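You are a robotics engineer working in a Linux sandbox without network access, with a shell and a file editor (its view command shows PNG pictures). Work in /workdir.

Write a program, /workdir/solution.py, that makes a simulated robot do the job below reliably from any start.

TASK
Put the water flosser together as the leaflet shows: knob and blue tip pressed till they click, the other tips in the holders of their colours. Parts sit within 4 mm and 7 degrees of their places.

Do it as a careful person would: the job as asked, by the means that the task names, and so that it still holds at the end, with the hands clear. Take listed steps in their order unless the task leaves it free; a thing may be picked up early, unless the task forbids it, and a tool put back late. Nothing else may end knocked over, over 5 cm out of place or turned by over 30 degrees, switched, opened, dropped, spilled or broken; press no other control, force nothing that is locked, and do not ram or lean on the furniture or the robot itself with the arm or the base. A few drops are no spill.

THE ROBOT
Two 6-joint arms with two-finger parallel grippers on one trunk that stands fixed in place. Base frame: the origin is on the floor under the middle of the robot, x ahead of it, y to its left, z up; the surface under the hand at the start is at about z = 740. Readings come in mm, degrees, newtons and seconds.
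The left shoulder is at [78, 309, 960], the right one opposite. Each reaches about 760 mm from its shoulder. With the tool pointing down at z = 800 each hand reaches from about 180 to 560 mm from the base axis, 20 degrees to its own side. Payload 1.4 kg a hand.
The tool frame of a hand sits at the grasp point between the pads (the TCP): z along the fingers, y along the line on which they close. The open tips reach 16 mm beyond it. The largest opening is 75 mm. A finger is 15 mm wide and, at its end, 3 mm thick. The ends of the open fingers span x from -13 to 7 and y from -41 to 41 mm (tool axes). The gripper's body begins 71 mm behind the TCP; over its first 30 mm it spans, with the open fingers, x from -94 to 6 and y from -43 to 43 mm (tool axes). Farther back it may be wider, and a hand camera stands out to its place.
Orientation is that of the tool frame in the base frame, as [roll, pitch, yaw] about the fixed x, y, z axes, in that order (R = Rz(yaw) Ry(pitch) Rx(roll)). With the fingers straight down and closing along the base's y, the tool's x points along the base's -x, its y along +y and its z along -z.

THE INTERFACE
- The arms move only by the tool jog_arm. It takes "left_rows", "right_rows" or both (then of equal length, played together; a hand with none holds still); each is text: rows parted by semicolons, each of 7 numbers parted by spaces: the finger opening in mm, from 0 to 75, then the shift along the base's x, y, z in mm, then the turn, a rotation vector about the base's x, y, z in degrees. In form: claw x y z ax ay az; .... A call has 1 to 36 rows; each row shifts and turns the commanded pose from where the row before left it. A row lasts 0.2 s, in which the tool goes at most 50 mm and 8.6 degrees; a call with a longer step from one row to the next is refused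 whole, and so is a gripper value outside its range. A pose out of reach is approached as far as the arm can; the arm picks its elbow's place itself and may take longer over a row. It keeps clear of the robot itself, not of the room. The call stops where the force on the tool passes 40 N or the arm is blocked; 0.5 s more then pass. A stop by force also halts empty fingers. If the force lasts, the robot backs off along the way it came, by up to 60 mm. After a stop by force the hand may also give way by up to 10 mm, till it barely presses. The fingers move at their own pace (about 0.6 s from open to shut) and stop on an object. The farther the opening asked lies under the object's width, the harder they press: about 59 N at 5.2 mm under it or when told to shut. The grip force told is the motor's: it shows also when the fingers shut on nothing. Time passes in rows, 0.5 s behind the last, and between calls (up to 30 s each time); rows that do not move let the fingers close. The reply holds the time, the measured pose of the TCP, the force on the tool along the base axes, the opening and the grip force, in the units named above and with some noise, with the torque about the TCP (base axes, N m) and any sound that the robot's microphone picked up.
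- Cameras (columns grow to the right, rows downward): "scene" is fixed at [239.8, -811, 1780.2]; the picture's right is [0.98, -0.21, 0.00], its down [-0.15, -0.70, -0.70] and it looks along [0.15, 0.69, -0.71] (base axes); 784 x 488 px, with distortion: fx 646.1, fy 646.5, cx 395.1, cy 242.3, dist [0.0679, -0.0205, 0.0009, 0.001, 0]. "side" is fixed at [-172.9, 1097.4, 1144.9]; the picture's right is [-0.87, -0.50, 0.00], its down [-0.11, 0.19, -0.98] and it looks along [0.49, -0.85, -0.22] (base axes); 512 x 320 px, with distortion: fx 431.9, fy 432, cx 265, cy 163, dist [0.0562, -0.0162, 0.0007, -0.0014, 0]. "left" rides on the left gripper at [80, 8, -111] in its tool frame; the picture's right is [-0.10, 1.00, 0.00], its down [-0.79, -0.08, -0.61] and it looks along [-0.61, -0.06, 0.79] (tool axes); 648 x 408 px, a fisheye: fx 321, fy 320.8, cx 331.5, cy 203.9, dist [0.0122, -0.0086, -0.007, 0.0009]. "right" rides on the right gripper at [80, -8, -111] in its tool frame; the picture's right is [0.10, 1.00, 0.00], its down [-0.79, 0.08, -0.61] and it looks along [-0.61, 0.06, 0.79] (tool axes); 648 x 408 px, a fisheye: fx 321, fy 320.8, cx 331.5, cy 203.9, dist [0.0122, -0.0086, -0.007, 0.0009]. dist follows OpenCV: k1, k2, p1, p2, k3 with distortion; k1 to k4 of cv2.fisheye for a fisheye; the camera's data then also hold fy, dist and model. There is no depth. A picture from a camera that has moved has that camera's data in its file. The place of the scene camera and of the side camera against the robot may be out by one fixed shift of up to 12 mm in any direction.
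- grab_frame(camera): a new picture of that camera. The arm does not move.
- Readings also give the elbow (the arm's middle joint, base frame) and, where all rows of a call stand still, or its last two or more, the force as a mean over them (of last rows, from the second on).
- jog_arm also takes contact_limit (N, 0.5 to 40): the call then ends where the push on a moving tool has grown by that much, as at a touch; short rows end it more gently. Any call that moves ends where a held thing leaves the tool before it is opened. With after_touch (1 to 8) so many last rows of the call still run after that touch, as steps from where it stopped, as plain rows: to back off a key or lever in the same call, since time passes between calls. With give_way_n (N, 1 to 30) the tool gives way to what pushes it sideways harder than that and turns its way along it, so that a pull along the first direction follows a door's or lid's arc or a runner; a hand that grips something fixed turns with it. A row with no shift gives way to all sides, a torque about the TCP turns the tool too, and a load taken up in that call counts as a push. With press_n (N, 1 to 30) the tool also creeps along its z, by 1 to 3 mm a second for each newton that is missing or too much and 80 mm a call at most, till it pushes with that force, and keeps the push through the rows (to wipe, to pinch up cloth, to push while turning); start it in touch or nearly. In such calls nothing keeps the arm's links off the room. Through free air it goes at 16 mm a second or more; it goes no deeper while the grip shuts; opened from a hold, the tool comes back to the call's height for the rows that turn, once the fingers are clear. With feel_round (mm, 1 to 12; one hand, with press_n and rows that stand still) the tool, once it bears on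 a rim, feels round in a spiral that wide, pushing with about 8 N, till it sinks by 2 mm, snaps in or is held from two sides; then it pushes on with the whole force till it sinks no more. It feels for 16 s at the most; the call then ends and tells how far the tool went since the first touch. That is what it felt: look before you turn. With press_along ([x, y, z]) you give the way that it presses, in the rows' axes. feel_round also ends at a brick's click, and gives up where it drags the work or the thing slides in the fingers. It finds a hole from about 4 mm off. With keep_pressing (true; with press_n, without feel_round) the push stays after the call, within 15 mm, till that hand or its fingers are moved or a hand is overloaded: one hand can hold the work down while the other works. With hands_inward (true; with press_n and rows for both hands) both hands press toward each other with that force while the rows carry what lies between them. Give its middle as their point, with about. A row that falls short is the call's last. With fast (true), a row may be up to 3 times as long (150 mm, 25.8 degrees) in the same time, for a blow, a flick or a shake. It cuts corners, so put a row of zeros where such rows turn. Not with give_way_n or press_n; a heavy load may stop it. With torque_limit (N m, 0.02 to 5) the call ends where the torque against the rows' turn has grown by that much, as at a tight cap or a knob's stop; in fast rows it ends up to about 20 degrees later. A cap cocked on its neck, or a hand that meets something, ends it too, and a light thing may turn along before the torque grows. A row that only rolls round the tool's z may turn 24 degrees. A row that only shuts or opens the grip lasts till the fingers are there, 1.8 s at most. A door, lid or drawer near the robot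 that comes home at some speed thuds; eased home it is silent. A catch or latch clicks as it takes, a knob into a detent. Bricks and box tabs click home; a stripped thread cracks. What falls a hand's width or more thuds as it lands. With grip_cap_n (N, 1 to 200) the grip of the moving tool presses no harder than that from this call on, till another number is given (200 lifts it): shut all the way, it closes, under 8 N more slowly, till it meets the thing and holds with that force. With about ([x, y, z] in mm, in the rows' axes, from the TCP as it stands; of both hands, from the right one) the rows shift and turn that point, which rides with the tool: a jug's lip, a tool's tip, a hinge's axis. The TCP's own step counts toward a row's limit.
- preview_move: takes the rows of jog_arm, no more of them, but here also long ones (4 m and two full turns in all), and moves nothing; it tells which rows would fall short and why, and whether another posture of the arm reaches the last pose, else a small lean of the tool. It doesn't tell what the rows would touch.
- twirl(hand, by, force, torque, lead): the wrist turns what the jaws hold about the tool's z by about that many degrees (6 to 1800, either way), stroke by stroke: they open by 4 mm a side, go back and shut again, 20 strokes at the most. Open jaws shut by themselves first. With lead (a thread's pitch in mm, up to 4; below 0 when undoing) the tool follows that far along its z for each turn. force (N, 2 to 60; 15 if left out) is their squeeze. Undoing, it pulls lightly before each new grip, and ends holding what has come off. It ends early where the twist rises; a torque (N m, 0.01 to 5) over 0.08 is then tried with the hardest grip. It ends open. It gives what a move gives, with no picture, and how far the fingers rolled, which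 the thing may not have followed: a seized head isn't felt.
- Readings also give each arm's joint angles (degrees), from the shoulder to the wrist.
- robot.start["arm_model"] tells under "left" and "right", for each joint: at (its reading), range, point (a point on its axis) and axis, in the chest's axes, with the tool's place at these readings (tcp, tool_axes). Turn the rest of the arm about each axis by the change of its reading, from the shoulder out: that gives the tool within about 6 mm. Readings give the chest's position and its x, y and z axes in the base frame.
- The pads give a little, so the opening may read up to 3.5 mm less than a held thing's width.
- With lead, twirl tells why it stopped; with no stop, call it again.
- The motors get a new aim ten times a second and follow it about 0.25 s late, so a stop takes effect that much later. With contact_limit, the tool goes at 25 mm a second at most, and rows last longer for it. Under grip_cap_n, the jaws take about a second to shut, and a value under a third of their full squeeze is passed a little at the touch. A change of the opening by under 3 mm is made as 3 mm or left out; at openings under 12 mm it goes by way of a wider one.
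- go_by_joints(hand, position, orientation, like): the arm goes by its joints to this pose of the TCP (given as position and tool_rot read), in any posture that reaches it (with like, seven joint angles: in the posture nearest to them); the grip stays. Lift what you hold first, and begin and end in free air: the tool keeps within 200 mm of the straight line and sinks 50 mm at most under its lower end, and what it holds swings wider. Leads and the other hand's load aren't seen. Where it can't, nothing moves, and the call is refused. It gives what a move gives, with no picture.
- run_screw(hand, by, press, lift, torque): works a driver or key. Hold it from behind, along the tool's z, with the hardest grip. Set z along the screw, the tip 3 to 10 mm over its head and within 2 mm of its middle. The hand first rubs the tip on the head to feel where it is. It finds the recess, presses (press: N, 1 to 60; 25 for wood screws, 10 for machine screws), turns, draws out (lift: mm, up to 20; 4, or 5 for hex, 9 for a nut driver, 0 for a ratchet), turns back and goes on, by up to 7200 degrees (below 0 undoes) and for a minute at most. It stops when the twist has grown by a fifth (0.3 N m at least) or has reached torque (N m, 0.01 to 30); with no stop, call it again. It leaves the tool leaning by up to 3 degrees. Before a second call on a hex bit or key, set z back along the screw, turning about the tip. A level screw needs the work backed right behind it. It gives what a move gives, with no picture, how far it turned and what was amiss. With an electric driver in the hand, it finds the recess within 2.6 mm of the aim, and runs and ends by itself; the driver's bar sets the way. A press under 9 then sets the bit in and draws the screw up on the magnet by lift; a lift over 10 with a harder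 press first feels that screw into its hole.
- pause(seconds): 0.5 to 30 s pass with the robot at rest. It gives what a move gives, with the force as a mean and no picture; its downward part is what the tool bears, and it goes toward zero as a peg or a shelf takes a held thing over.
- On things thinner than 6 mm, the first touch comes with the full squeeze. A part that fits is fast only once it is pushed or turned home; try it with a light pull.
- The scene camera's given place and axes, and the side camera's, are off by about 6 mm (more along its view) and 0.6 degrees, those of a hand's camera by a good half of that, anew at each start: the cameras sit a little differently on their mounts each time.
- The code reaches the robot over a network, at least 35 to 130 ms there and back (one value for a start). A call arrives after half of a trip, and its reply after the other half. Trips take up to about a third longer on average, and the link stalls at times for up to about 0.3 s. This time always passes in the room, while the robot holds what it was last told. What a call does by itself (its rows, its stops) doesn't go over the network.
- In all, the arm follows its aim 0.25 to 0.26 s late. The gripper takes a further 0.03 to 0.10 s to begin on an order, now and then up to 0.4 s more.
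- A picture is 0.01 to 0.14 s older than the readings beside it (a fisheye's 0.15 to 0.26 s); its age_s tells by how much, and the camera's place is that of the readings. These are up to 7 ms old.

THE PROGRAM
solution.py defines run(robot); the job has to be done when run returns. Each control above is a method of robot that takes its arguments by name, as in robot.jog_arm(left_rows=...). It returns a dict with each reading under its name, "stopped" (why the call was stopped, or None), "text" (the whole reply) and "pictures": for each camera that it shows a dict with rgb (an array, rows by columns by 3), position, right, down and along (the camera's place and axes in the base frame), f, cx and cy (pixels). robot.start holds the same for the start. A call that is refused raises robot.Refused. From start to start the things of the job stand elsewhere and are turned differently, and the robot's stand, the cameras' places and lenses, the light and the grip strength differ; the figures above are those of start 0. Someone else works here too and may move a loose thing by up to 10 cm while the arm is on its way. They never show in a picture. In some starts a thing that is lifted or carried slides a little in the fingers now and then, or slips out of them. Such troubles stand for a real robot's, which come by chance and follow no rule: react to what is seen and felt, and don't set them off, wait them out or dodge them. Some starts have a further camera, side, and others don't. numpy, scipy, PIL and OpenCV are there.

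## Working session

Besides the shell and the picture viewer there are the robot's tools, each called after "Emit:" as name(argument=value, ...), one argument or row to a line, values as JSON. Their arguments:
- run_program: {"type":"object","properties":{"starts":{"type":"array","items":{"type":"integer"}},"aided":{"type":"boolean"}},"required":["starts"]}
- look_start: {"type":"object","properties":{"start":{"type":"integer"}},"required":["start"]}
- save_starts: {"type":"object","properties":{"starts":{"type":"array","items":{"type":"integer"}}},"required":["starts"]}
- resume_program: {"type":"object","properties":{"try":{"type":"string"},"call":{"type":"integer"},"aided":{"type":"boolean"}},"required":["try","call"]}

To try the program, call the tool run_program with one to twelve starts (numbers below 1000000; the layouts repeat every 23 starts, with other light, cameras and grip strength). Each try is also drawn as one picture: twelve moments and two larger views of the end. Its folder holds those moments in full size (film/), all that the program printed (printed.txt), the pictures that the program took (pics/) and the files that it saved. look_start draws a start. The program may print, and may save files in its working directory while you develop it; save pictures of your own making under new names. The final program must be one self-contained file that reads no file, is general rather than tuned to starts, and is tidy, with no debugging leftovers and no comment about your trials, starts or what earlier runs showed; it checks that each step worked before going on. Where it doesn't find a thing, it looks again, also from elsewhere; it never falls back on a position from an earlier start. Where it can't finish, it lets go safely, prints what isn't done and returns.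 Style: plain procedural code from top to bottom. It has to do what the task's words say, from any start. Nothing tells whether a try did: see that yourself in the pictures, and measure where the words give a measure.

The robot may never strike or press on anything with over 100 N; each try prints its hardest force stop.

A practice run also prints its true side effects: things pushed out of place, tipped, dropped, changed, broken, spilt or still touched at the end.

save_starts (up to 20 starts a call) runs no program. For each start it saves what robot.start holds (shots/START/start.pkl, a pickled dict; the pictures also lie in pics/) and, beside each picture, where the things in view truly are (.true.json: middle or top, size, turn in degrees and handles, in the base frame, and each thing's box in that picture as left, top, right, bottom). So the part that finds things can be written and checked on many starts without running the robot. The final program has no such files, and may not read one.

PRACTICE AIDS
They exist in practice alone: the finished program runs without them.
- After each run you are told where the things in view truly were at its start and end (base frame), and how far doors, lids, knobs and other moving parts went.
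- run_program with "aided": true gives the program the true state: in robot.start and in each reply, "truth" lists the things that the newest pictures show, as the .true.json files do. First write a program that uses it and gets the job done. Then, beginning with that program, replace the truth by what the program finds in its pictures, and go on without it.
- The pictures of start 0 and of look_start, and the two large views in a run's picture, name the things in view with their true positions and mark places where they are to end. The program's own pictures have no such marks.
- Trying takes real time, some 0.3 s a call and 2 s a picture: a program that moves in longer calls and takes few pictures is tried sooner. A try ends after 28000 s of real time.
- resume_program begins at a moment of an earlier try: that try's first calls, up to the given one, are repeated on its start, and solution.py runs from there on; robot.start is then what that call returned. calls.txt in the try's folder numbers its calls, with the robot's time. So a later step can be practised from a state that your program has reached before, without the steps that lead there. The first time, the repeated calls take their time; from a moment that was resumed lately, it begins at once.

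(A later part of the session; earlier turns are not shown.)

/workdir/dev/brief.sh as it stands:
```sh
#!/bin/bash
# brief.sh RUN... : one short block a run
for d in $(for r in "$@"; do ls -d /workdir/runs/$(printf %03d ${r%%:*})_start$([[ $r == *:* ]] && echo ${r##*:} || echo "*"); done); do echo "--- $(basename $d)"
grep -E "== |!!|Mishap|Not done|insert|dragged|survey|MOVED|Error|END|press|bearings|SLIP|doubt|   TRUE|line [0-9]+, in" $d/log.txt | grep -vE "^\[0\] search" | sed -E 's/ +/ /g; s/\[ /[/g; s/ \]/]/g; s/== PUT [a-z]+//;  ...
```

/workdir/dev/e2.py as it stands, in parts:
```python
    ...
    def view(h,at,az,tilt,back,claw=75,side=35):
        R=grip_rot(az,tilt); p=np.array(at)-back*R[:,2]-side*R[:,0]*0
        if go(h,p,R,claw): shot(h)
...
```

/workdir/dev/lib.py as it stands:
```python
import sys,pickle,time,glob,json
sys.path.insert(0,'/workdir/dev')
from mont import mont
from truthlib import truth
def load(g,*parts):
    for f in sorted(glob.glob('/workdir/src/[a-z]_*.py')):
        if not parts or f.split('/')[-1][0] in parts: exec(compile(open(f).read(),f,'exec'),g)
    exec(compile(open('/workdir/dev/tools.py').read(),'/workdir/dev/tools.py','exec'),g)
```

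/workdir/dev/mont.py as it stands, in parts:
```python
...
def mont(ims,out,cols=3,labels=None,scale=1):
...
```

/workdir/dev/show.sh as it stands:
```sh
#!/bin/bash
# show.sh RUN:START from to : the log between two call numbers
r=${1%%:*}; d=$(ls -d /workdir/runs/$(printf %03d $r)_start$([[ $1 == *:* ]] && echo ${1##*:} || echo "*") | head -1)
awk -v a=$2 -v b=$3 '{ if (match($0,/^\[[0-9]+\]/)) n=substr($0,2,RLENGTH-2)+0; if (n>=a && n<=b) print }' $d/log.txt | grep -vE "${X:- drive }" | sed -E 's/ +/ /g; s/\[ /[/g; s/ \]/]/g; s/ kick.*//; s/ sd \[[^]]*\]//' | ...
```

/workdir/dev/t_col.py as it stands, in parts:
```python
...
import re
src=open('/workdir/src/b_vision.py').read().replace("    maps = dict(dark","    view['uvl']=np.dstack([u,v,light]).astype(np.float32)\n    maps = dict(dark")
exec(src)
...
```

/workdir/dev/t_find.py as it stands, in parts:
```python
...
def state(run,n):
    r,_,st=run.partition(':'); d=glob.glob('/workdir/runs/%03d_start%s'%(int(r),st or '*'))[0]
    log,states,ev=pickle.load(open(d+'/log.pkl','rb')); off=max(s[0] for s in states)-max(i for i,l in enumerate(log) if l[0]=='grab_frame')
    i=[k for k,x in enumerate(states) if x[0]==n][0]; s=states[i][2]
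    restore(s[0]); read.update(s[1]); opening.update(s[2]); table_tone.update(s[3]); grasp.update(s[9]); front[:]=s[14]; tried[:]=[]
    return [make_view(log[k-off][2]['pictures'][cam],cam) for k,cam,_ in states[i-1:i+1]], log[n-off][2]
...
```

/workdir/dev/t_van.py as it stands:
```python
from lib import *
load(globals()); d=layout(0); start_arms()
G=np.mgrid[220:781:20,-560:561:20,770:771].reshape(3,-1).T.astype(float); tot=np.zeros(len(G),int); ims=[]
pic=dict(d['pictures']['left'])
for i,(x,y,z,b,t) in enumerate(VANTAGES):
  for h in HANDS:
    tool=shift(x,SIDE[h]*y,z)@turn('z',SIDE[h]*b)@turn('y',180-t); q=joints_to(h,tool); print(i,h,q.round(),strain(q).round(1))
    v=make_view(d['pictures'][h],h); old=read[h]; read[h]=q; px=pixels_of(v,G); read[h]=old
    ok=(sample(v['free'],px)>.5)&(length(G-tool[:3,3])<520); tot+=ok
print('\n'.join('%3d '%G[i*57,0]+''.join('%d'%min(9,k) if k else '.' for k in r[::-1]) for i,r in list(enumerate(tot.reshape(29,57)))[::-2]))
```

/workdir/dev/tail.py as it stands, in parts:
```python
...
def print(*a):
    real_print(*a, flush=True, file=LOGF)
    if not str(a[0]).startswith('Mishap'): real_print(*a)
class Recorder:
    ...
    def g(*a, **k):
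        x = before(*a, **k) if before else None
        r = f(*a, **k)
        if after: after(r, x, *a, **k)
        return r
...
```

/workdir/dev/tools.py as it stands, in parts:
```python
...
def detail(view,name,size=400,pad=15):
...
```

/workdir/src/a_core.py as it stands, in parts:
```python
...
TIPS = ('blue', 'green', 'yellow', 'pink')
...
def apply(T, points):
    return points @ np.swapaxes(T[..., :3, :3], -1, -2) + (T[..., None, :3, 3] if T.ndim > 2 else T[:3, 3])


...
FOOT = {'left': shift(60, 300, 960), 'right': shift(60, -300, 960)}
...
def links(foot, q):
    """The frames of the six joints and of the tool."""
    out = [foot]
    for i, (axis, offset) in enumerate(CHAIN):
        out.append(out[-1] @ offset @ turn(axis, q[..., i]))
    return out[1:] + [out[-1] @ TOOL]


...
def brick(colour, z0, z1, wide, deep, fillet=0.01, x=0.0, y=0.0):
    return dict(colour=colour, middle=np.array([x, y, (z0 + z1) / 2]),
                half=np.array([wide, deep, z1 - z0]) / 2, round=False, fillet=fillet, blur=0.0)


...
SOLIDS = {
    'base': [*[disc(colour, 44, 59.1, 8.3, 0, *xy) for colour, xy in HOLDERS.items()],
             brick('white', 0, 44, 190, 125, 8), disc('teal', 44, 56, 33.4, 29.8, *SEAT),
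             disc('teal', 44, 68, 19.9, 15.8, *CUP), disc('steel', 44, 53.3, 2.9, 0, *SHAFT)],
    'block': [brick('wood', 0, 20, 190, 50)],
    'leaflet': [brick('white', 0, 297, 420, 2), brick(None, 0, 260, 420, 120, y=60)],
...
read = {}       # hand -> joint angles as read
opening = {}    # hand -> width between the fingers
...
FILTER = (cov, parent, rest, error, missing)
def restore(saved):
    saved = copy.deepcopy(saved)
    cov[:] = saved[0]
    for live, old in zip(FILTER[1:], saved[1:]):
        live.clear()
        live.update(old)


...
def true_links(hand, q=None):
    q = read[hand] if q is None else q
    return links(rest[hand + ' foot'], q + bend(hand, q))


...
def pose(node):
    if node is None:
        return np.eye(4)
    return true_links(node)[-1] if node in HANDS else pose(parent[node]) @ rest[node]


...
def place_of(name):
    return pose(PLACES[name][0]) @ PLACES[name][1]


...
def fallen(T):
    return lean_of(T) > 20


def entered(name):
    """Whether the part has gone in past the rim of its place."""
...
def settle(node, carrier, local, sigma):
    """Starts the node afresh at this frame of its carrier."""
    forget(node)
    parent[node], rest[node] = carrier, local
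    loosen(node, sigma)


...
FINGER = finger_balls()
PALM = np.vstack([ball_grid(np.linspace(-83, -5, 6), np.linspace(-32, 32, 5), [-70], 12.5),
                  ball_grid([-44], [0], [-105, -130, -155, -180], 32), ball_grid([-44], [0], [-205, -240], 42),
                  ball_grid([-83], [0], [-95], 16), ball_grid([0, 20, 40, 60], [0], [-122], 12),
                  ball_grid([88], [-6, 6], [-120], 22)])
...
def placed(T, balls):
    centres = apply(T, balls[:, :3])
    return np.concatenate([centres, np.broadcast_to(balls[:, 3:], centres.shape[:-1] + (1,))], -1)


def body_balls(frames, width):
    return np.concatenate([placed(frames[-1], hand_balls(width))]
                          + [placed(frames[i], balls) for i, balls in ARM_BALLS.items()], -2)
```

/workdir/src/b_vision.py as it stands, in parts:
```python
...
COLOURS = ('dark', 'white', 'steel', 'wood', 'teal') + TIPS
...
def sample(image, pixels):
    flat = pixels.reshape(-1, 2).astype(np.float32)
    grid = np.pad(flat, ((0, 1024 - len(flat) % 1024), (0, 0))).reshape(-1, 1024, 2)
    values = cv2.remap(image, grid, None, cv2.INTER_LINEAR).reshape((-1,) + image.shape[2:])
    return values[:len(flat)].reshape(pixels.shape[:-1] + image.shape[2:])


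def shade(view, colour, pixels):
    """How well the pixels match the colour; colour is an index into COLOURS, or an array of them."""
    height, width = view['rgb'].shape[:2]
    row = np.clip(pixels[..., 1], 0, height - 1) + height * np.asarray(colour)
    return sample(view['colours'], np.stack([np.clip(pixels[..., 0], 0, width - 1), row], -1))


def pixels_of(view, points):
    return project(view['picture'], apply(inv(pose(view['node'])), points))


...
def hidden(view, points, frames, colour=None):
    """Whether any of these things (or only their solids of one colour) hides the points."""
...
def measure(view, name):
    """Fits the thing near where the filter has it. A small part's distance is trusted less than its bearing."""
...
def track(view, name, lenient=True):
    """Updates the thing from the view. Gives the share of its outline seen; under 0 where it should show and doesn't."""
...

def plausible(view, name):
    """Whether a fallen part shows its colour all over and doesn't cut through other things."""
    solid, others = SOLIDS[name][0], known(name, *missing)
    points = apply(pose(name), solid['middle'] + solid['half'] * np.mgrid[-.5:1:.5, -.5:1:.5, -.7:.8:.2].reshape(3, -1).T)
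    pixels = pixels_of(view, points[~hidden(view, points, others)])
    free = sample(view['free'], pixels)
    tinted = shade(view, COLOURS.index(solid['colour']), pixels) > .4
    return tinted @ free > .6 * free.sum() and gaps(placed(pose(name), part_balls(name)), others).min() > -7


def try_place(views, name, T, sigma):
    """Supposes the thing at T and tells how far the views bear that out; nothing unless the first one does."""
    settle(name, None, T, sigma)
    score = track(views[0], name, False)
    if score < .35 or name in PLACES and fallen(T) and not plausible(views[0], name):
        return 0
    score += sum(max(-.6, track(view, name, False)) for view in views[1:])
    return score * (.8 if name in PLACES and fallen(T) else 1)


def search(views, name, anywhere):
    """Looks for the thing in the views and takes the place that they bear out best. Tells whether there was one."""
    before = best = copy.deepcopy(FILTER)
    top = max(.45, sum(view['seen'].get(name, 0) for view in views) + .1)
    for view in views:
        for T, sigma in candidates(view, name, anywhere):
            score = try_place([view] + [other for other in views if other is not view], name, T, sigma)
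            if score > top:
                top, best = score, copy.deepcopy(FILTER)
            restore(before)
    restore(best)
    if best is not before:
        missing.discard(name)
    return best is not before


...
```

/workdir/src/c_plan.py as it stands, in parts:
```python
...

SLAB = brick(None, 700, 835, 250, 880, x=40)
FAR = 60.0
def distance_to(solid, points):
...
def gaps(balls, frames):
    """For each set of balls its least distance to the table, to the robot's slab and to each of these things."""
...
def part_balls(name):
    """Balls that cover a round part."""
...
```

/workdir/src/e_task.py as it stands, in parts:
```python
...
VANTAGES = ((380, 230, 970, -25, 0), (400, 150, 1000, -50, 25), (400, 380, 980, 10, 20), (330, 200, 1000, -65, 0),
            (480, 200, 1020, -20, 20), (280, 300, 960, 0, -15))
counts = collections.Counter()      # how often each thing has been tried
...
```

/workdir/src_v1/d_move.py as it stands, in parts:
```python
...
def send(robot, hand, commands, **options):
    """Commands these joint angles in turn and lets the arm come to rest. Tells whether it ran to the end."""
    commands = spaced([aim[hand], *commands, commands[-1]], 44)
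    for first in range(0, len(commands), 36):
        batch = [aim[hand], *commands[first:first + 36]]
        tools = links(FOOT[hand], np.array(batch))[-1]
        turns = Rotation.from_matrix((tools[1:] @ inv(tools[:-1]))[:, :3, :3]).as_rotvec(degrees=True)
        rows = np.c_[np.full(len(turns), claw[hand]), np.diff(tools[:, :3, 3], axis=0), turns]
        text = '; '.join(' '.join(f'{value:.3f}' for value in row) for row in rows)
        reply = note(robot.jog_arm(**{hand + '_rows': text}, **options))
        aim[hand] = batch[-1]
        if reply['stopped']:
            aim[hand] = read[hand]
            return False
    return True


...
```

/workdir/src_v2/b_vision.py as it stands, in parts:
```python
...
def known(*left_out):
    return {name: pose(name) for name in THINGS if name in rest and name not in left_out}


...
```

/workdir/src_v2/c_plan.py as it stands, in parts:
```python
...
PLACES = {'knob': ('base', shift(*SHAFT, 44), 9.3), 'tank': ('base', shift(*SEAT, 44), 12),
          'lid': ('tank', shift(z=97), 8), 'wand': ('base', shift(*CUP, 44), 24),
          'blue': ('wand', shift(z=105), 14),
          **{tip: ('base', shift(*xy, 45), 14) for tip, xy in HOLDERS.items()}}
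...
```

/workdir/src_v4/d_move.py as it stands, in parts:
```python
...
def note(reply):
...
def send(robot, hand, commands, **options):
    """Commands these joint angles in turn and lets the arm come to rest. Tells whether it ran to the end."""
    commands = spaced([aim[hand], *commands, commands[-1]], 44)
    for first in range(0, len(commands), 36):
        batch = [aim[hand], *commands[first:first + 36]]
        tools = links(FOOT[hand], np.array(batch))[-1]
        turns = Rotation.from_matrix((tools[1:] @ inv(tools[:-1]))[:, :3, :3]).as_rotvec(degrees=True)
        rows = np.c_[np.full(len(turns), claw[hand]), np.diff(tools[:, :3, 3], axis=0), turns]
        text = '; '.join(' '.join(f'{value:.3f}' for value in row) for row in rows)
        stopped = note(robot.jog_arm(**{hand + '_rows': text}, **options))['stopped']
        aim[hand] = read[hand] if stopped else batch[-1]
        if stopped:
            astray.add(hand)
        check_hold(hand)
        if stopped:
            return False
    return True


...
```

```bash
cd /workdir && python - <<'E'
import re
s=open('src/e_task.py').read()
s=s.replace("""            (480, 200, 1020, -20, 20), (280, 300, 960, 0, -15))""","""            (480, 200, 1020, -20, 20), (330, 220, 990, 60, 5), (330, 420, 990, -60, 5))""")
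open('src/e_task.py','w').write(s)
E
cd dev && python t_van.py; cd ..; python - <<'E'
import json,glob,numpy as np
P={}
for k in range(23):
    f=glob.glob(f'shots/{k}/pics/*scene*.true.json')
    if not f: continue
    d=json.load(open(f[0]))
    for t in d['things']:
        p=t.get('middle') or t.get('top') or t.get('position')
        P.setdefault(t['name'],[]).append(p)
for n,v in P.items():
    v=np.array(v,float); print(n,len(v),v.min(0),v.max(0))
E
```

```text
0 left [-14.  22.  67.  91.   0.  11.] 1.8
0 right [ 14.  22.  67.  91.  -0. -11.] 1.8
1 left [-22.  10.  76.  72.  12.  26.] 0.1
1 right [ 22.  10.  76.  72. -12. -26.] 0.1
2 left [13.  8. 82. 70.  1.  3.] 0.0
2 right [-13.   8.  82.  70.  -1.  -3.] 0.0
3 left [-26.  11.  74.  95.   0.  39.] 2.7
3 right [ 26.  11.  74.  95.  -0. -39.] 2.7
4 left [-13.  29.  44.  86.   2.   6.] 1.0
4 right [13. 29. 44. 86. -2. -6.] 1.0
5 left [-11.   3.  84.  91.  -5. -71.] 2.0
5 right [11.  3. 84. 91.  5. 71.] 2.0
6 left [18.  6. 82. 91.  5. 78.] 2.2
6 right [-18.   6.  82.  91.  -5. -78.] 2.2
780 133344445544565443456676433555334665554444466455544443331
740 244444446665565444568777887786677677765544566566654444442
700 344545566666564445688889988888998898886554465666655444433
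660 345566555566554456888889999999999988888655466665555655543
620 544555665555545668888999999999999999988766555555566555455
580 444445556655545678999999999999999999999876545555655544444
540 444444444555335589999999999999999999999985633555444444444
500 444444444454455567799999999999999999998865544554444444444
460 344444444444566699999999999999999999998885555444444444443
420 224444444444466699999999999999999999999996664444444444422
380 111222222333345688889999999999999999988886543333222222111
340 .....111222224456888877777766677766788887644222221111....
300 .....222222223345565555556566667555556654433222222221....
260 111111222222223345445455444445544445544543322222222111111
220 111111122222223334444455565666655554444433322222221111111
flosser base 23 nan nan
flosser tank 23 nan nan
flosser tank lid 23 nan nan
flosser wand 23 nan nan
pink flosser tip 23 nan nan
yellow flosser tip 23 nan nan
green flosser tip 23 nan nan
pressure knob 23 nan nan
blue flosser tip 23 nan nan
tip block 23 nan nan
leaflet 1 nan nan
```

```bash
cd /workdir; cat dev/truthlib.py; python - <<'E'
import json,glob,numpy as np
d=json.load(open(glob.glob('shots/0/pics/*scene*.true.json')[0]))
print(d['things'][0])
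E
cat dev/tools.py | head -60
```

```text
import json,glob,pickle,numpy as np
def truth(s):
    th={}
    for f in glob.glob(f'/workdir/shots/{s}/pics/*.true.json'):
        for t in json.load(open(f))['things']: th[t['name']]=t
    return th
{'name': 'flosser base', 'centre': [337.0, 338.0, 774.0], 'size': [190.0, 125.0, 68.0], 'yaw': 83.0, 'tilt': 0, 'foot_top_z': [740.0, 808.0], 'box': [307, 164, 364, 233]}
np.set_printoptions(precision=2,suppress=True,linewidth=200)
KEY={'flosser base':'base','tip block':'block','flosser tank':'tank','flosser tank lid':'lid','flosser wand':'wand','pressure knob':'knob','leaflet':'leaflet',**{t+' flosser tip':t for t in TIPS}}
def true_poses(things):
    P={}
    for t in things:
        k=KEY.get(t['name'])
        if not k: continue
        T=shift(*t['centre'][:2],t['foot_top_z'][0])@turn('z',t['yaw'])
        if k in TIPS: T=T@shift(0,2.2,0)
        if k=='leaflet': T=T@shift(0,-96,0)@LEAFLET_LEAN
        P[k]=T
    return P
def reset():
    cov[:]=0;parent.clear();rest.clear();read.clear();missing.clear()
    for v in error.values(): v[:]=0
def overlay(view,s=1):
    im=cv2.resize(view['picture']['rgb'],None,fx=s,fy=s,interpolation=cv2.INTER_CUBIC)
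    for n,T in known().items():
        e=outline(view,n,T)
        for p in pixels_of(view,apply(T,e['points'])):
            if np.abs(p).max()<3000: cv2.circle(im,tuple(int(v) for v in np.round((p+.5)*s-.5)),0 if s<2 else 1,(255,0,255) if n in missing else (255,0,0),-1)
    return im if view['node']=='scene' else np.ascontiguousarray(im[::-1,::-1])
def errs(P):
    o=[]
    for n in THINGS:
        if n not in rest: o.append(n+':NONE')
        elif n in P:
            d=pose(n)[:3,3]-P[n][:3,3]; y=wrap(2*(yaw_of(pose(n))-yaw_of(P[n])))/2 if n=='block' else wrap(yaw_of(pose(n))-yaw_of(P[n]))
            o.append('%s:%.0f'%(n,length(d))+('/%.0f'%y if n in('base','block','leaflet') else '')+('!!' if length(d)>22 else '')+('?' if n in missing else ''))
    return ' '.join(o)
def detail(view,name,size=400,pad=15):
    T=pose(name);e=outline(view,name,T);px=pixels_of(view,apply(T,e['points']))
    if len(px)<3: return np.zeros((size,size,3),np.uint8)
    tg=pixels_of(view,apply(T,e['points']+.1*e['along']))-px;nr=tg[:,::-1]*[1,-1]/length(tg)[:,None]
    nr*=np.sign(((pixels_of(view,apply(T,e['points']+.1*e['across']))-px)*nr).sum(1))[:,None]
    off,ok=seek(view,e['colour'],px,nr,3)
    H,W=view['rgb'].shape[:2];q=np.clip(px,0,[W,H]);c=(q.max(0)+q.min(0))/2;s=size/(np.ptp(q,axis=0).max()+2*pad)
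    im=cv2.warpAffine(view['picture']['rgb'],np.array([[s,0,size/2-s*c[0]],[0,s,size/2-s*c[1]]]),(size,size),flags=cv2.INTER_CUBIC)
    f=lambda p:tuple(int(v) for v in np.round(np.clip((p-c)*s+size/2,-9999,9999)))
    for p,n,o,k in zip(px,nr,off,ok):
        cv2.circle(im,f(p),1,(255,0,0) if not k else (0,255,0) if abs(o)<1 else (255,160,0),-1)
        if k and abs(o)>=1: cv2.circle(im,f(p+o*n),1,(0,0,255),-1)
    return im if view['node']=='scene' else np.ascontiguousarray(im[::-1,::-1])
def layout(s):
    reset(); d=pickle.load(open(f'/workdir/shots/{s}/start.pkl','rb')); start_filter(d)
    P=true_poses(truth(s).values()); P['leaflet']=pickle.load(open('/workdir/dev/leaf.pkl','rb'))[s]
    for n in P: settle(n,None,P[n],[.5]*6)
    return d
def describe(p):
    if not np.isfinite(p['cost']): return '   --     '
    g=p['grip']; return '%s%2.0f/%2.0f:%4.1f'%(p['hand'][0].upper(),p['hold'][0],180-lean_of(g),p['cost'])
```

```bash
cd /workdir; python - <<'E'
import json,glob,numpy as np
P={}
for k in range(23):
    f=glob.glob(f'shots/{k}/pics/*scene*.true.json')
    d=json.load(open(f[0]))
    for t in d['things']:
        P.setdefault(t['name'],[]).append(t['centre'])
for n,v in P.items():
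    v=np.array(v,float); print(n,len(v),v.min(0),v.max(0))
E
```

```text
flosser base 23 [ 336. -138.  774.] [659. 338. 774.]
flosser tank 23 [ 337. -396.  792.] [755. 154. 792.]
flosser tank lid 23 [ 283. -365.  752.] [713. 136. 752.]
flosser wand 23 [342. -60. 799.] [736. 491. 799.]
pink flosser tip 23 [358.  70. 792.] [542. 331. 792.]
yellow flosser tip 23 [310. 205. 792.] [556. 464. 792.]
green flosser tip 23 [342. 115. 792.] [533. 375. 792.]
pressure knob 23 [ 257. -281.  748.] [705. 253. 748.]
blue flosser tip 23 [326. 160. 792.] [544. 419. 792.]
tip block 23 [335. 138. 750.] [541. 397. 750.]
leaflet 1 [701. -32. 873.] [701. -32. 873.]
```

```bash
cd /workdir; W=3000 dev/brief.sh 28:153; grep -n "search green" runs/028_start153/log.txt; cat dev/t_find.py
```

```text
--- 028_start153
[8] ROUND['knob', 'tank', 'lid', 'wand', 'blue', 'green', 'yellow', 'pink'] Mishap: not seen anywhere: blue, green [56] base R50/20: 1.9 [78] dragged [438.9 -75.3 -72.] green:NONE no; [78] knob R 4/20: 4.1 Mishap: the knob was not where it had been [89] search knob True (([246.2, -148.2, 739.9]), 0) MOVED 74 [89] search green True (([401.1, -89. , 781.]), 10) MOVED 406 [89] survey no; [89] knob R 4/ 0: 5.1 [97] !! jog_arm None ["right hand out of reach, approached as far as the arm can: row 5 (row 5: the arm would meet the robot's body; short by 4.0 mm and 0.0 degrees)"] [139] SLIP knob right [0.3 1.3 4.] agree 30 30 ins <snap> pr8 OK; [167] tank R55/30: 1.3 ins pr2 OK; [227] lid R14/20: 2.9 ins OK; [275] wand L62/20: 1.2 ins OK; [317] blue L42/30: 4.7 ins <snap> pr4 OK; [358] search green True (([349.7, 313.4, 746.3]), 1) MOVED 402 [358] survey no; [358] green L42/20: 3.6 ins OK; [403] yellow L42/30: 5.0 ins OK; [438] pink L42/30: 4.3 ins OK; [483] ROUND[] [484] END real 780 s 

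11:[0] search green False None 
21:[4] search green False None 
28:[8] search green False None 
36:[12] search green False None 
38:[12] search green False None 
45:[16] search green False None 
47:[16] search green False None 
54:[20] search green False None 
56:[20] search green False None 
63:[24] search green False None 
66:[24] search green False None 
73:[28] search green False None 
75:[28] search green False None 
82:[32] search green False None 
84:[32] search green False None 
91:[36] search green False None 
93:[36] search green False None 
100:[40] search green False None 
102:[40] search green False None 
109:[44] search green False None 
111:[44] search green False None 
118:[48] search green False None 
120:[48] search green False None 
127:[52] search green False None 
129:[52] search green False None 
136:[56] search green False None 
138:[56] search green False None 
145:[59] search green False None 
161:[78] search green False None 
170:[81] search green True (array([347.3, 312.3, 746.3]), 1) 
182:[89] search green True (array([401.1, -89. , 781. ]), 10) MOVED 406
397:[358] search green True (array([349.7, 313.4, 746.3]), 1) MOVED 402
# t_find.py RUN:START,name,call[,any] : repeats a search with the two views that end at this call
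from lib import *
load(globals())
def state(run,n):
    r,_,st=run.partition(':'); d=glob.glob('/workdir/runs/%03d_start%s'%(int(r),st or '*'))[0]
    log,states,ev=pickle.load(open(d+'/log.pkl','rb')); off=max(s[0] for s in states)-max(i for i,l in enumerate(log) if l[0]=='grab_frame')
    i=[k for k,x in enumerate(states) if x[0]==n][0]; s=states[i][2]
    restore(s[0]); read.update(s[1]); opening.update(s[2]); table_tone.update(s[3]); grasp.update(s[9]); front[:]=s[14]; tried[:]=[]
    return [make_view(log[k-off][2]['pictures'][cam],cam) for k,cam,_ in states[i-1:i+1]], log[n-off][2]
if __name__=='__main__':
  for a in sys.argv[1:]:
    run,name,n=a.split(',')[:3]; views,r=state(run,int(n)); was=name in missing
    before=copy.deepcopy(FILTER)
    for v in views: v['seen']={name:track(v,name)}
    restore(before)
    for anywhere in (False,True):
        t=time.time(); ok=search(views,name,anywhere)
        print(a,'missing' if was else '',ok,apply(pose(name),middle_of(name)).round(),round(lean_of(pose(name))),'%.1fs'%(time.time()-t),[(t['centre'],t['tilt']) for t in r.get('truth',[]) if KEY.get(t['name'])==name])
        if ok: break
```

```bash
cd /workdir; cat > dev/t_reach.py <<'E'
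import pickle,glob,collections,re
for d in sorted(glob.glob('/workdir/runs/02[5-8]_start*')):
    try: log,states,ev=pickle.load(open(d+'/log.pkl','rb'))
    except Exception as e: continue
    c=collections.Counter()
    for i,(n,k,r) in enumerate(log):
        if n=='grab_frame' or n=='start': continue
        for l in r['text'].split('\n'):
            if 'reach' in l or 'joints allow' in l:
                c[re.sub(r'[0-9.]+','#',l)[:170]]+=1
                if 'out of reach' in l: print(d[-12:],i,l[:220])
    if c: print(d[-12:],dict(c))
E
python dev/t_reach.py | cut -c1-330 | head -40; X=zzz W=200 dev/show.sh 28:153 92 110
```

```text
025_start130 {"right joints allow a turn about the tool's z of: [#, -#]": 72, "left joints allow a turn about the tool's z of: [#, -#]": 44}
025_start131 {"right joints allow a turn about the tool's z of: [#, -#]": 82, "left joints allow a turn about the tool's z of: [#, -#]": 159}
025_start132 {"right joints allow a turn about the tool's z of: [#, -#]": 42, "left joints allow a turn about the tool's z of: [#, -#]": 171}
025_start133 {"right joints allow a turn about the tool's z of: [#, -#]": 70, "left joints allow a turn about the tool's z of: [#, -#]": 185}
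025_start134 {"right joints allow a turn about the tool's z of: [#, -#]": 15, "left joints allow a turn about the tool's z of: [#, -#]": 238}
025_start135 {"right joints allow a turn about the tool's z of: [#, -#]": 30, "left joints allow a turn about the tool's z of: [#, -#]": 185}
025_start136 {"right joints allow a turn about the tool's z of: [#, -#]": 32, "left joints allow a turn about the tool's z of: [#, -#]": 178}
025_start137 {"right joints allow a turn about the tool's z of: [#, -#]": 79, "left joints allow a turn about the tool's z of: [#, -#]": 267}
025_start138 {"right joints allow a turn about the tool's z of: [#, -#]": 46, "left joints allow a turn about the tool's z of: [#, -#]": 169}
025_start139 {"right joints allow a turn about the tool's z of: [#, -#]": 68, "left joints allow a turn about the tool's z of: [#, -#]": 167}
025_start140 {"right joints allow a turn about the tool's z of: [#, -#]": 89, "left joints allow a turn about the tool's z of: [#, -#]": 125}
025_start141 {"right joints allow a turn about the tool's z of: [#, -#]": 99, "left joints allow a turn about the tool's z of: [#, -#]": 137}
s/026_start0 {"right joints allow a turn about the tool's z of: [#, -#]": 34, "left joints allow a turn about the tool's z of: [#, -#]": 57}
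s/026_start1 {"right joints allow a turn about the tool's z of: [#, -#]": 38, "left joints allow a turn about the tool's z of: [#, -#]": 17}
/026_start20 {"right joints allow a turn about the tool's z of: [#, -#]": 9, "left joints allow a turn about the tool's z of: [#, -#]": 29}
s/026_start5 {"right joints allow a turn about the tool's z of: [#, -#]": 33, "left joints allow a turn about the tool's z of: [#, -#]": 80}
027_start130 {"right joints allow a turn about the tool's z of: [#, -#]": 3}
028_start142 {"right joints allow a turn about the tool's z of: [#, -#]": 68, "left joints allow a turn about the tool's z of: [#, -#]": 176}
028_start143 {"right joints allow a turn about the tool's z of: [#, -#]": 56, "left joints allow a turn about the tool's z of: [#, -#]": 171}
028_start144 {"right joints allow a turn about the tool's z of: [#, -#]": 75, "left joints allow a turn about the tool's z of: [#, -#]": 140}
028_start145 {"right joints allow a turn about the tool's z of: [#, -#]": 74, "left joints allow a turn about the tool's z of: [#, -#]": 140}
028_start146 {"right joints allow a turn about the tool's z of: [#, -#]": 72, "left joints allow a turn about the tool's z of: [#, -#]": 132}
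028_start147 {"right joints allow a turn about the tool's z of: [#, -#]": 106, "left joints allow a turn about the tool's z of: [#, -#]": 125}
028_start148 {"right joints allow a turn about the tool's z of: [#, -#]": 87, "left joints allow a turn about the tool's z of: [#, -#]": 130}
028_start149 {"right joints allow a turn about the tool's z of: [#, -#]": 5, "left joints allow a turn about the tool's z of: [#, -#]": 225}
028_start150 {"right joints allow a turn about the tool's z of: [#, -#]": 5, "left joints allow a turn about the tool's z of: [#, -#]": 187}
028_start151 {"right joints allow a turn about the tool's z of: [#, -#]": 32, "left joints allow a turn about the tool's z of: [#, -#]": 178}
028_start152 {"right joints allow a turn about the tool's z of: [#, -#]": 205, "left joints allow a turn about the tool's z of: [#, -#]": 93}
028_start153 97 right hand out of reach, approached as far as the arm can: row 5 (row 5: the arm would meet the robot's body; short by 4.0 mm and 0.0 degrees)
028_start153 {"right joints allow a turn about the tool's z of: [#, -#]": 163, "left joints allow a turn about the tool's z of: [#, -#]": 128, "right hand out of reach, approached as far as the arm can: row # (row #: the arm would meet the robot's body; short by # mm and # degrees)": 1}
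[92] look scene
[93] drive r n4 go [-0.7 -0.5 -68.8] res [0.4 -0. 0.7] dq [-0.15 0.02 -0.21 0.26 -0.16 -0.19] F [-0.6 0.4 2.6]
[94] look right | in tool [-1.2 0.2 90.9] axis [0. 0.2 -57.3]
[95] drive r n2 go [-0.5 0.1 -39.] res [-0. -0.5 0.5] dq [-0.13 -0.04 -0.07 0.24 -0.07 -0.11] F [1.1 0. 3.1]
[96] look right | in tool [-2. 0. 52.6] axis [0.2 0.1 -57.3]
[97] !! jog_arm None ["right hand out of reach, approached as far as the arm can: row 5 (row 5: the arm would meet the robot's body; short by 4.0 mm and 0.0 degrees)"]
[97] drive r n2 go [0.3 0.2 -32.6] res [-0.4 -0.2 3.4] dq [-0.12 -0.65 -0.17 0.97 -0.22 -0.08] F [0.6 -0.9 2.2]
[98] look right | in tool [-2. -0.1 23.9] axis [0.1 0.1 -57.3]
[106] drive r n1 go [2.4 1.1 -4.6] res [3. 1.2 5.2] dq [-0.22 -1.11 -0.29 0.71 -0.09 -0.42] F [-3.1 -0.7 0.8]
[107] drive r n1 go [-3. -1.2 -5.2] res [-3.5 -2.5 3.6] dq [0.08 -0.78 0.16 1.4 0.08 -0.01] F [1.6 1.7 0.]
[108] drive r n1 go [3.5 2.5 -3.6] res [0.8 0.3 4.6] dq [-0.1 -1.28 0.22 0.45 -0.08 -0.1] F [-2.8 -1. 1.]
[110] home [0.4 0.3 -3.9] calls 12 res [-2.2 -0.5 6.2]
```

```bash
cd /workdir/dev; cat > t_tmp.py <<'E'
from t_find import *
views,r=state('28:153',98)
h='right'
for fr in (true_links(h), links(FOOT[h],read[h])):
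    b=body_balls(fr,opening[h]); g=distance_to(SLAB,b[:,:3])-b[:,3]; i=np.argsort(g)[:4]; print(g[i],b[i],i, len(FINGER)*2,len(PALM))
print(read[h])
E
python t_tmp.py
```

```text
[27.45 28.83 48.54 53.19] [[ 171.51 -194.86  884.02   22.  ]
 [ 178.56 -204.56  883.99   22.  ]
 [ 197.68 -183.24  885.96   12.  ]
 [ 232.19 -115.28  814.92   14.  ]] [110 109 108  28] 68 43
[21.46 21.55 40.37 46.72] [[ 170.14 -213.34  878.15   22.  ]
 [ 163.21 -203.55  878.55   22.  ]
 [ 189.53 -192.4   881.28   12.  ]
 [ 225.72 -121.79  813.75   14.  ]] [109 110 108  28] 68 43
[ 37.7   21.69 121.68  34.65  -1.82   2.5 ]
```

```bash
cd /workdir; python - <<'E'
import cv2,numpy as np
a=cv2.imread('start0/pics/000_scene.png'); b=cv2.imread('start0/pics/000_side.png')
import glob
f=sorted(glob.glob('runs/028_start153/o09*.jpg'));print(f)
c=cv2.imread('runs/028_start153/o092.jpg')
c=cv2.resize(c[60:460,0:500],None,fx=2,fy=2)
cv2.imwrite('pics/m.png',c)
E
```

```text
['runs/028_start153/o091.jpg', 'runs/028_start153/o092.jpg', 'runs/028_start153/o094.jpg', 'runs/028_start153/o096.jpg', 'runs/028_start153/o098.jpg']
```

View /workdir/pics/m.png

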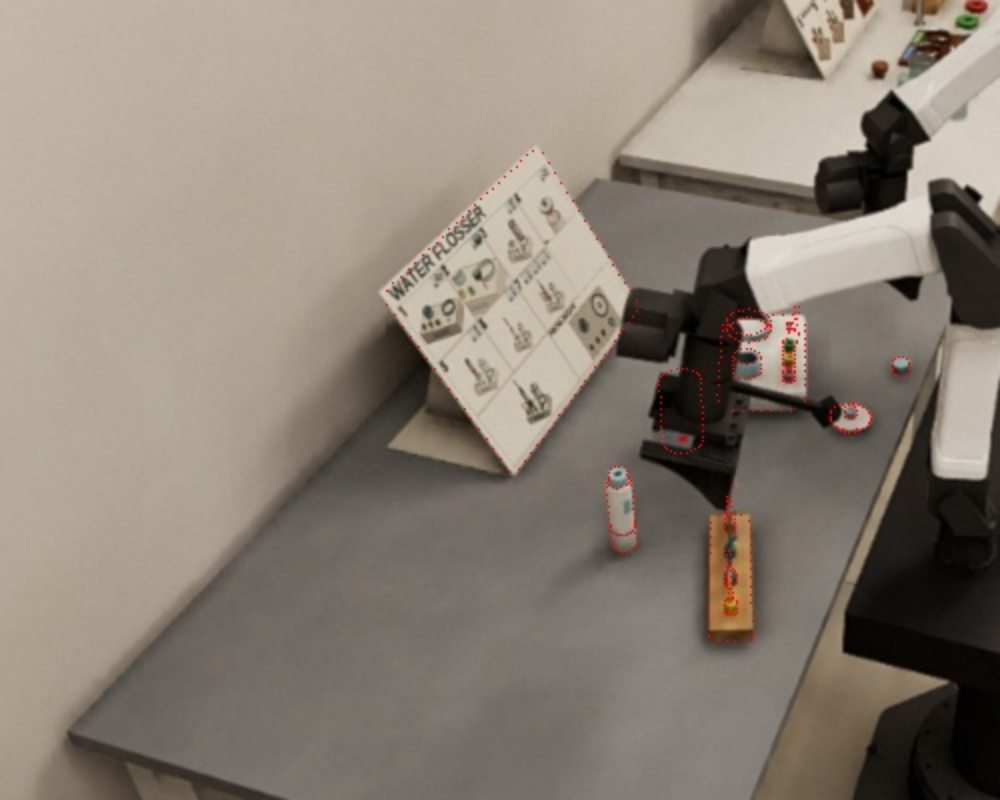

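```bash
cd /workdir/dev; cat > t_tmp.py <<'E'
from t_find import *
views,r=state('28:153',92)
v=views[1]; im=cv2.resize(v['picture']['rgb'],None,fx=3,fy=3,interpolation=cv2.INTER_CUBIC)
im=np.clip(255*(im/255.)**.5,0,255).astype(np.uint8)
for z,c in ((835,(255,0,0)),(893,(0,255,0))):
    P=np.array([[165,y,z] for y in range(-440,441,10)]+[[x,440,z] for x in range(-85,165,10)],float)
    for p in pixels_of(v,P): cv2.circle(im,tuple(int(a) for a in p*3),2,c,-1)
cv2.imwrite('../pics/m.png',im[500:1400,1000:2000,::-1])
E
python t_tmp.py
```

```text
(no output)
```

View /workdir/pics/m.png

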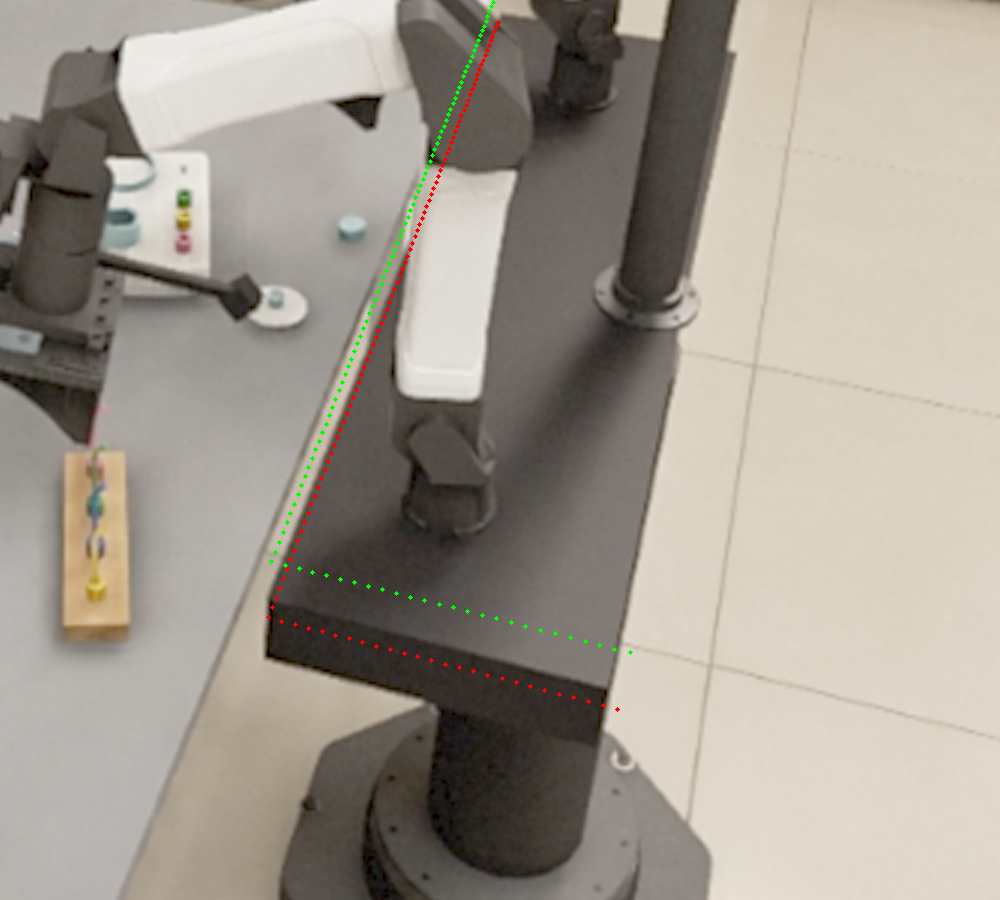

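```bash
cd /workdir; python - <<'E'
s=open('src/c_plan.py').read()
s=s.replace("SLAB = brick(None, 700, 835, 250, 880, x=40)","SLAB = brick(None, 700, 855, 290, 900, x=40)      # what the arms stand on, with the margin that the robot keeps")
open('src/c_plan.py','w').write(s)
s=open('src/d_move.py').read()
s=s.replace("""        stopped = note(robot.jog_arm(**{hand + '_rows': text}, **options))['stopped']
""","""        reply = note(robot.jog_arm(**{hand + '_rows': text}, **options))
        stopped = reply['stopped'] or 'out of reach' in reply['text']
""")
open('src/d_move.py','w').write(s)
s=open('src/b_vision.py').read()
old=s[s.index("def plausible(view, name):"):s.index("def search(views, name, anywhere):")]
new='''def plausible(view, name):
    """Whether the part can rest like this. Fallen, it must show its colour all over and cut through nothing."""
    T, solid, others = pose(name), SOLIDS[name][0], known(name, *missing)
    room = dict(zip(['table', 'slab', *others], gaps(placed(T, part_balls(name)), others)))
    if not fallen(T):
        return entered(name) or room.get('base', FAR) > (3 if name in TIPS else -7)
    inside = np.mgrid[-.5:1:.5, -.5:1:.5, -.7:.8:.2].reshape(3, -1).T
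    points = apply(T, solid['middle'] + solid['half'] * inside)
    pixels = pixels_of(view, points[~hidden(view, points, others)])
    free = sample(view['free'], pixels)
    tinted = shade(view, COLOURS.index(solid['colour']), pixels) > .4
    return tinted @ free > .6 * free.sum() and min(room.values()) > -7


def try_place(views, name, T, sigma):
    """Supposes the thing at T and tells how far the views bear that out; nothing unless the first one does."""
    settle(name, None, T, sigma)
    score = track(views[0], name, False)
    if score < .35 or name in PLACES and not plausible(views[0], name):
        return 0
    score += sum(max(-.6, track(view, name, False)) for view in views[1:])
    return score * (.8 if name in PLACES and fallen(T) else 1)


'''
s=s.replace(old,new)
open('src/b_vision.py','w').write(s)
E
cd dev; python t_find.py 28:153,green,89 28:153,knob,89 28:153,green,81; cat t_start.py; cat sab.sh; cd ..; grep -h "slipped out" runs/0[12]*/log.txt | sort | uniq -c; grep -l "slipped out" runs/0[12]*/log.txt; grep -h SLIP runs/02[58]*/log.txt | awk '{print $3}' | sort | uniq -c
```

```text
28:153,green,89 missing True [400. -93. 808.] 10 0.4s []
28:153,knob,89 missing True [ 246. -148.  748.] 0 0.8s []
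# t_start.py RUN:START.. : replays the looks of a try up to its first grip
from lib import *
load(globals(),'a','b','c','d','e')
class Fake:
    def grab_frame(s,camera): return s.r
def replay(a,verbose=False,upto=60):
    r,_,st=a.partition(':'); d=glob.glob('/workdir/runs/%03d_start%s'%(int(r),st or '*'))[0]
    log=pickle.load(open(d+'/log.pkl','rb'))[0]; start=log[0][2]; P=true_poses(truth(st).values())
    reset(); table_tone.clear(); start_filter(start); start_arms()
    views=[make_view(start['pictures'][c],c) for c in ('scene',*HANDS)]
    f=[check_fingers(v) for v in views[1:]]; f=''
    for name in THINGS:
        find(views[:1],name)
    print(a,f,errs(P))
    robot=Fake(); line=[]; ims=[]; last=None
    for n,(name,k,r) in enumerate(log[1:upto],1):
        if name!='grab_frame':
            note(r)
            if 'grip_cap_n' in k: break
            continue
        robot.r=r; cam=k['camera']; v=look(robot,cam,cam!='scene' and opening[cam]>74.5)
        if cam=='scene' and last is not None and log[n-1][0]=='grab_frame':
            for t in THINGS:
                if lacking([t]) or opening[last['hand']]>74.5 and last['seen'][t]<0: find([last,v],t)
        last=v if cam!='scene' else None
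        if verbose: print(n,cam,' '.join('%s:%.1f'%(t[:3],s) for t,s in v['seen'].items() if s),'|',errs(P),error['left offset'],error['right offset']); ims.append((n,overlay(v)))
        if cam!='scene': line.append('%s%d/%d'%(cam[0],sum(s>0 for s in v['seen'].values()),sum(s<0 for s in v['seen'].values()))+'!'*sum(s==-1 for s in v['seen'].values()))
    print('   ',' '.join(line),errs(P))
    return ims
if __name__=='__main__':
    args=[a for a in sys.argv[1:] if ':' in a]; show=[int(a) for a in sys.argv[1:] if ':' not in a]
    for a in args:
        ims=replay(a,bool(show),max(show)+1 if show else 45)
        if show: mont([i for n,i in ims if n in show],'/workdir/pics/m.png',cols=3,labels=[n for n,i in ims if n in show],scale=.8)
#!/bin/bash
# sab.sh "ORDER" "parts to drop" [tilt] : dev build that drops parts on purpose
cd /workdir; dev/build.sh > /dev/null
cat >> solution.py <<P
ORDER = tuple("$1".split()); SAB = "$2".split(); SABTILT = ${3:-30}
def sabotage(robot, name, goal):
    if name in SAB:
        SAB.remove(name); hand = parent[name]; rng = np.random.default_rng(int(abs(robot.start['left_position'][0] * 10)) + len(SAB))
        for _ in range(60):
            a = rng.uniform(0, 6.28); P = shift(*pose(hand)[:3, 3]); d = (goal - pose(name))[:3, 3] * [1, 1, 0] * rng.uniform(0, .7)
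            T = shift(*d) @ shift(z=rng.uniform(10, 70)) @ P @ nudge(np.r_[0, 0, 0, SABTILT * np.cos(a), SABTILT * np.sin(a), 0]) @ inv(P) @ pose(hand)
            if np.isfinite(strain(joints_to(hand, T))) and travel(robot, hand, [T], None, 12): break
        say('== DROP', name, pose(name)[:3, 3], lean_of(pose(name)))
        set_claw(robot, hand, open_width(opening[hand] + 8)); set_claw(robot, hand, 0)
spy('carry', sabotage)
def truly(r, x, views, name, *a):
    t = DEV.get('raw', {}).get(name)
    if t and name in rest: say('   TRUE', name, t['centre'], 'tilt', t['tilt'], 'est', apply(pose(name), np.array([0, 0, {'tank': 52.5, 'wand': 59.5, 'lid': 12, 'knob': 7.7}.get(name, 45.)])), 'axis', pose(name)[:3, 2] * 57.3) if DEV['n'] > 9 else 0
spy('find', after=truly)
P
      1 Mishap: the base slipped out of the left hand
      1 Mishap: the green slipped out of the left hand
      3 Mishap: the tank slipped out of the left hand
      4 Mishap: the tank slipped out of the right hand
      2 Mishap: the wand slipped out of the left hand
runs/023_start108/log.txt
runs/025_start130/log.txt
runs/026_start0/log.txt
runs/026_start1/log.txt
runs/026_start20/log.txt
runs/026_start5/log.txt
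runs/027_start130/log.txt
runs/028_start147/log.txt
      2 base
      7 knob
      9 lid
      7 tank
      2 wand
      1 yellowTraceback (most recent call last):
  File "/workdir/dev/t_find.py", line 14, in <module>
    for v in views: v['seen']={name:track(v,name)}
                                    ~~~~~^^^^^^^^
  File "/workdir/src/b_vision.py", line 359, in track
    edges = outline(view, name, pose(name))
                                ~~~~^^^^^^
  File "/workdir/src/a_core.py", line 230, in pose
    return true_links(node)[-1] if node in HANDS else pose(parent[node]) @ rest[node]
                                                           ~~~~~~^^^^^^
KeyError: 'green'
```

```bash
cd /workdir/dev; cat > t_tmp.py <<'E'
from t_find import *
views,r=state('28:153',89)
name='green'
before=copy.deepcopy(FILTER)
for v in views: v['seen']={name:track(v,name)}
restore(before)
ims=[]
for k in (0,1):
    settle(name,None,place_of(name),[2,2,3,2,2,1])
    for v in (views[k],views[1-k]):
        m=measure(v,name); print({a:np.round(m[a],2) for a in m if a not in('H','prior','posterior')})
        print(track(v,name,False)); ims.append(detail(v,name))
    restore(before)
mont(ims,'/workdir/pics/m.png',cols=4)
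E
python t_tmp.py
```

```text
{'twist': array([ 3.15, -3.14, -3.26,  7.22,  7.54, -0.02]), 'agree': np.int64(26), 'due': np.int64(45), 'total': np.int64(45), 'support': np.float64(0.63), 'share': np.float64(0.58), 'surprise': np.float64(5.57), 'doubt': np.float64(2.85)}
0.5777777777777777
{'twist': array([-16.61,   4.77,  -5.53,  -1.05,  -1.09,   0.12]), 'agree': np.int64(12), 'due': np.int64(22), 'total': np.int64(22), 'support': np.float64(0.55), 'share': np.float64(0.55), 'surprise': np.float64(4.8), 'doubt': np.float64(1.01)}
-0.1
{'twist': array([-19.01,  -0.23,  -1.34,   0.46,  -1.26,   0.  ]), 'agree': np.int64(12), 'due': np.int64(22), 'total': np.int64(22), 'support': np.float64(0.55), 'share': np.float64(0.55), 'surprise': np.float64(4.43), 'doubt': np.float64(1.02)}
-0.1
{'twist': array([ 3.15, -3.14, -3.26,  7.22,  7.54, -0.02]), 'agree': np.int64(26), 'due': np.int64(45), 'total': np.int64(45), 'support': np.float64(0.63), 'share': np.float64(0.58), 'surprise': np.float64(5.57), 'doubt': np.float64(2.85)}
0.5777777777777777
```

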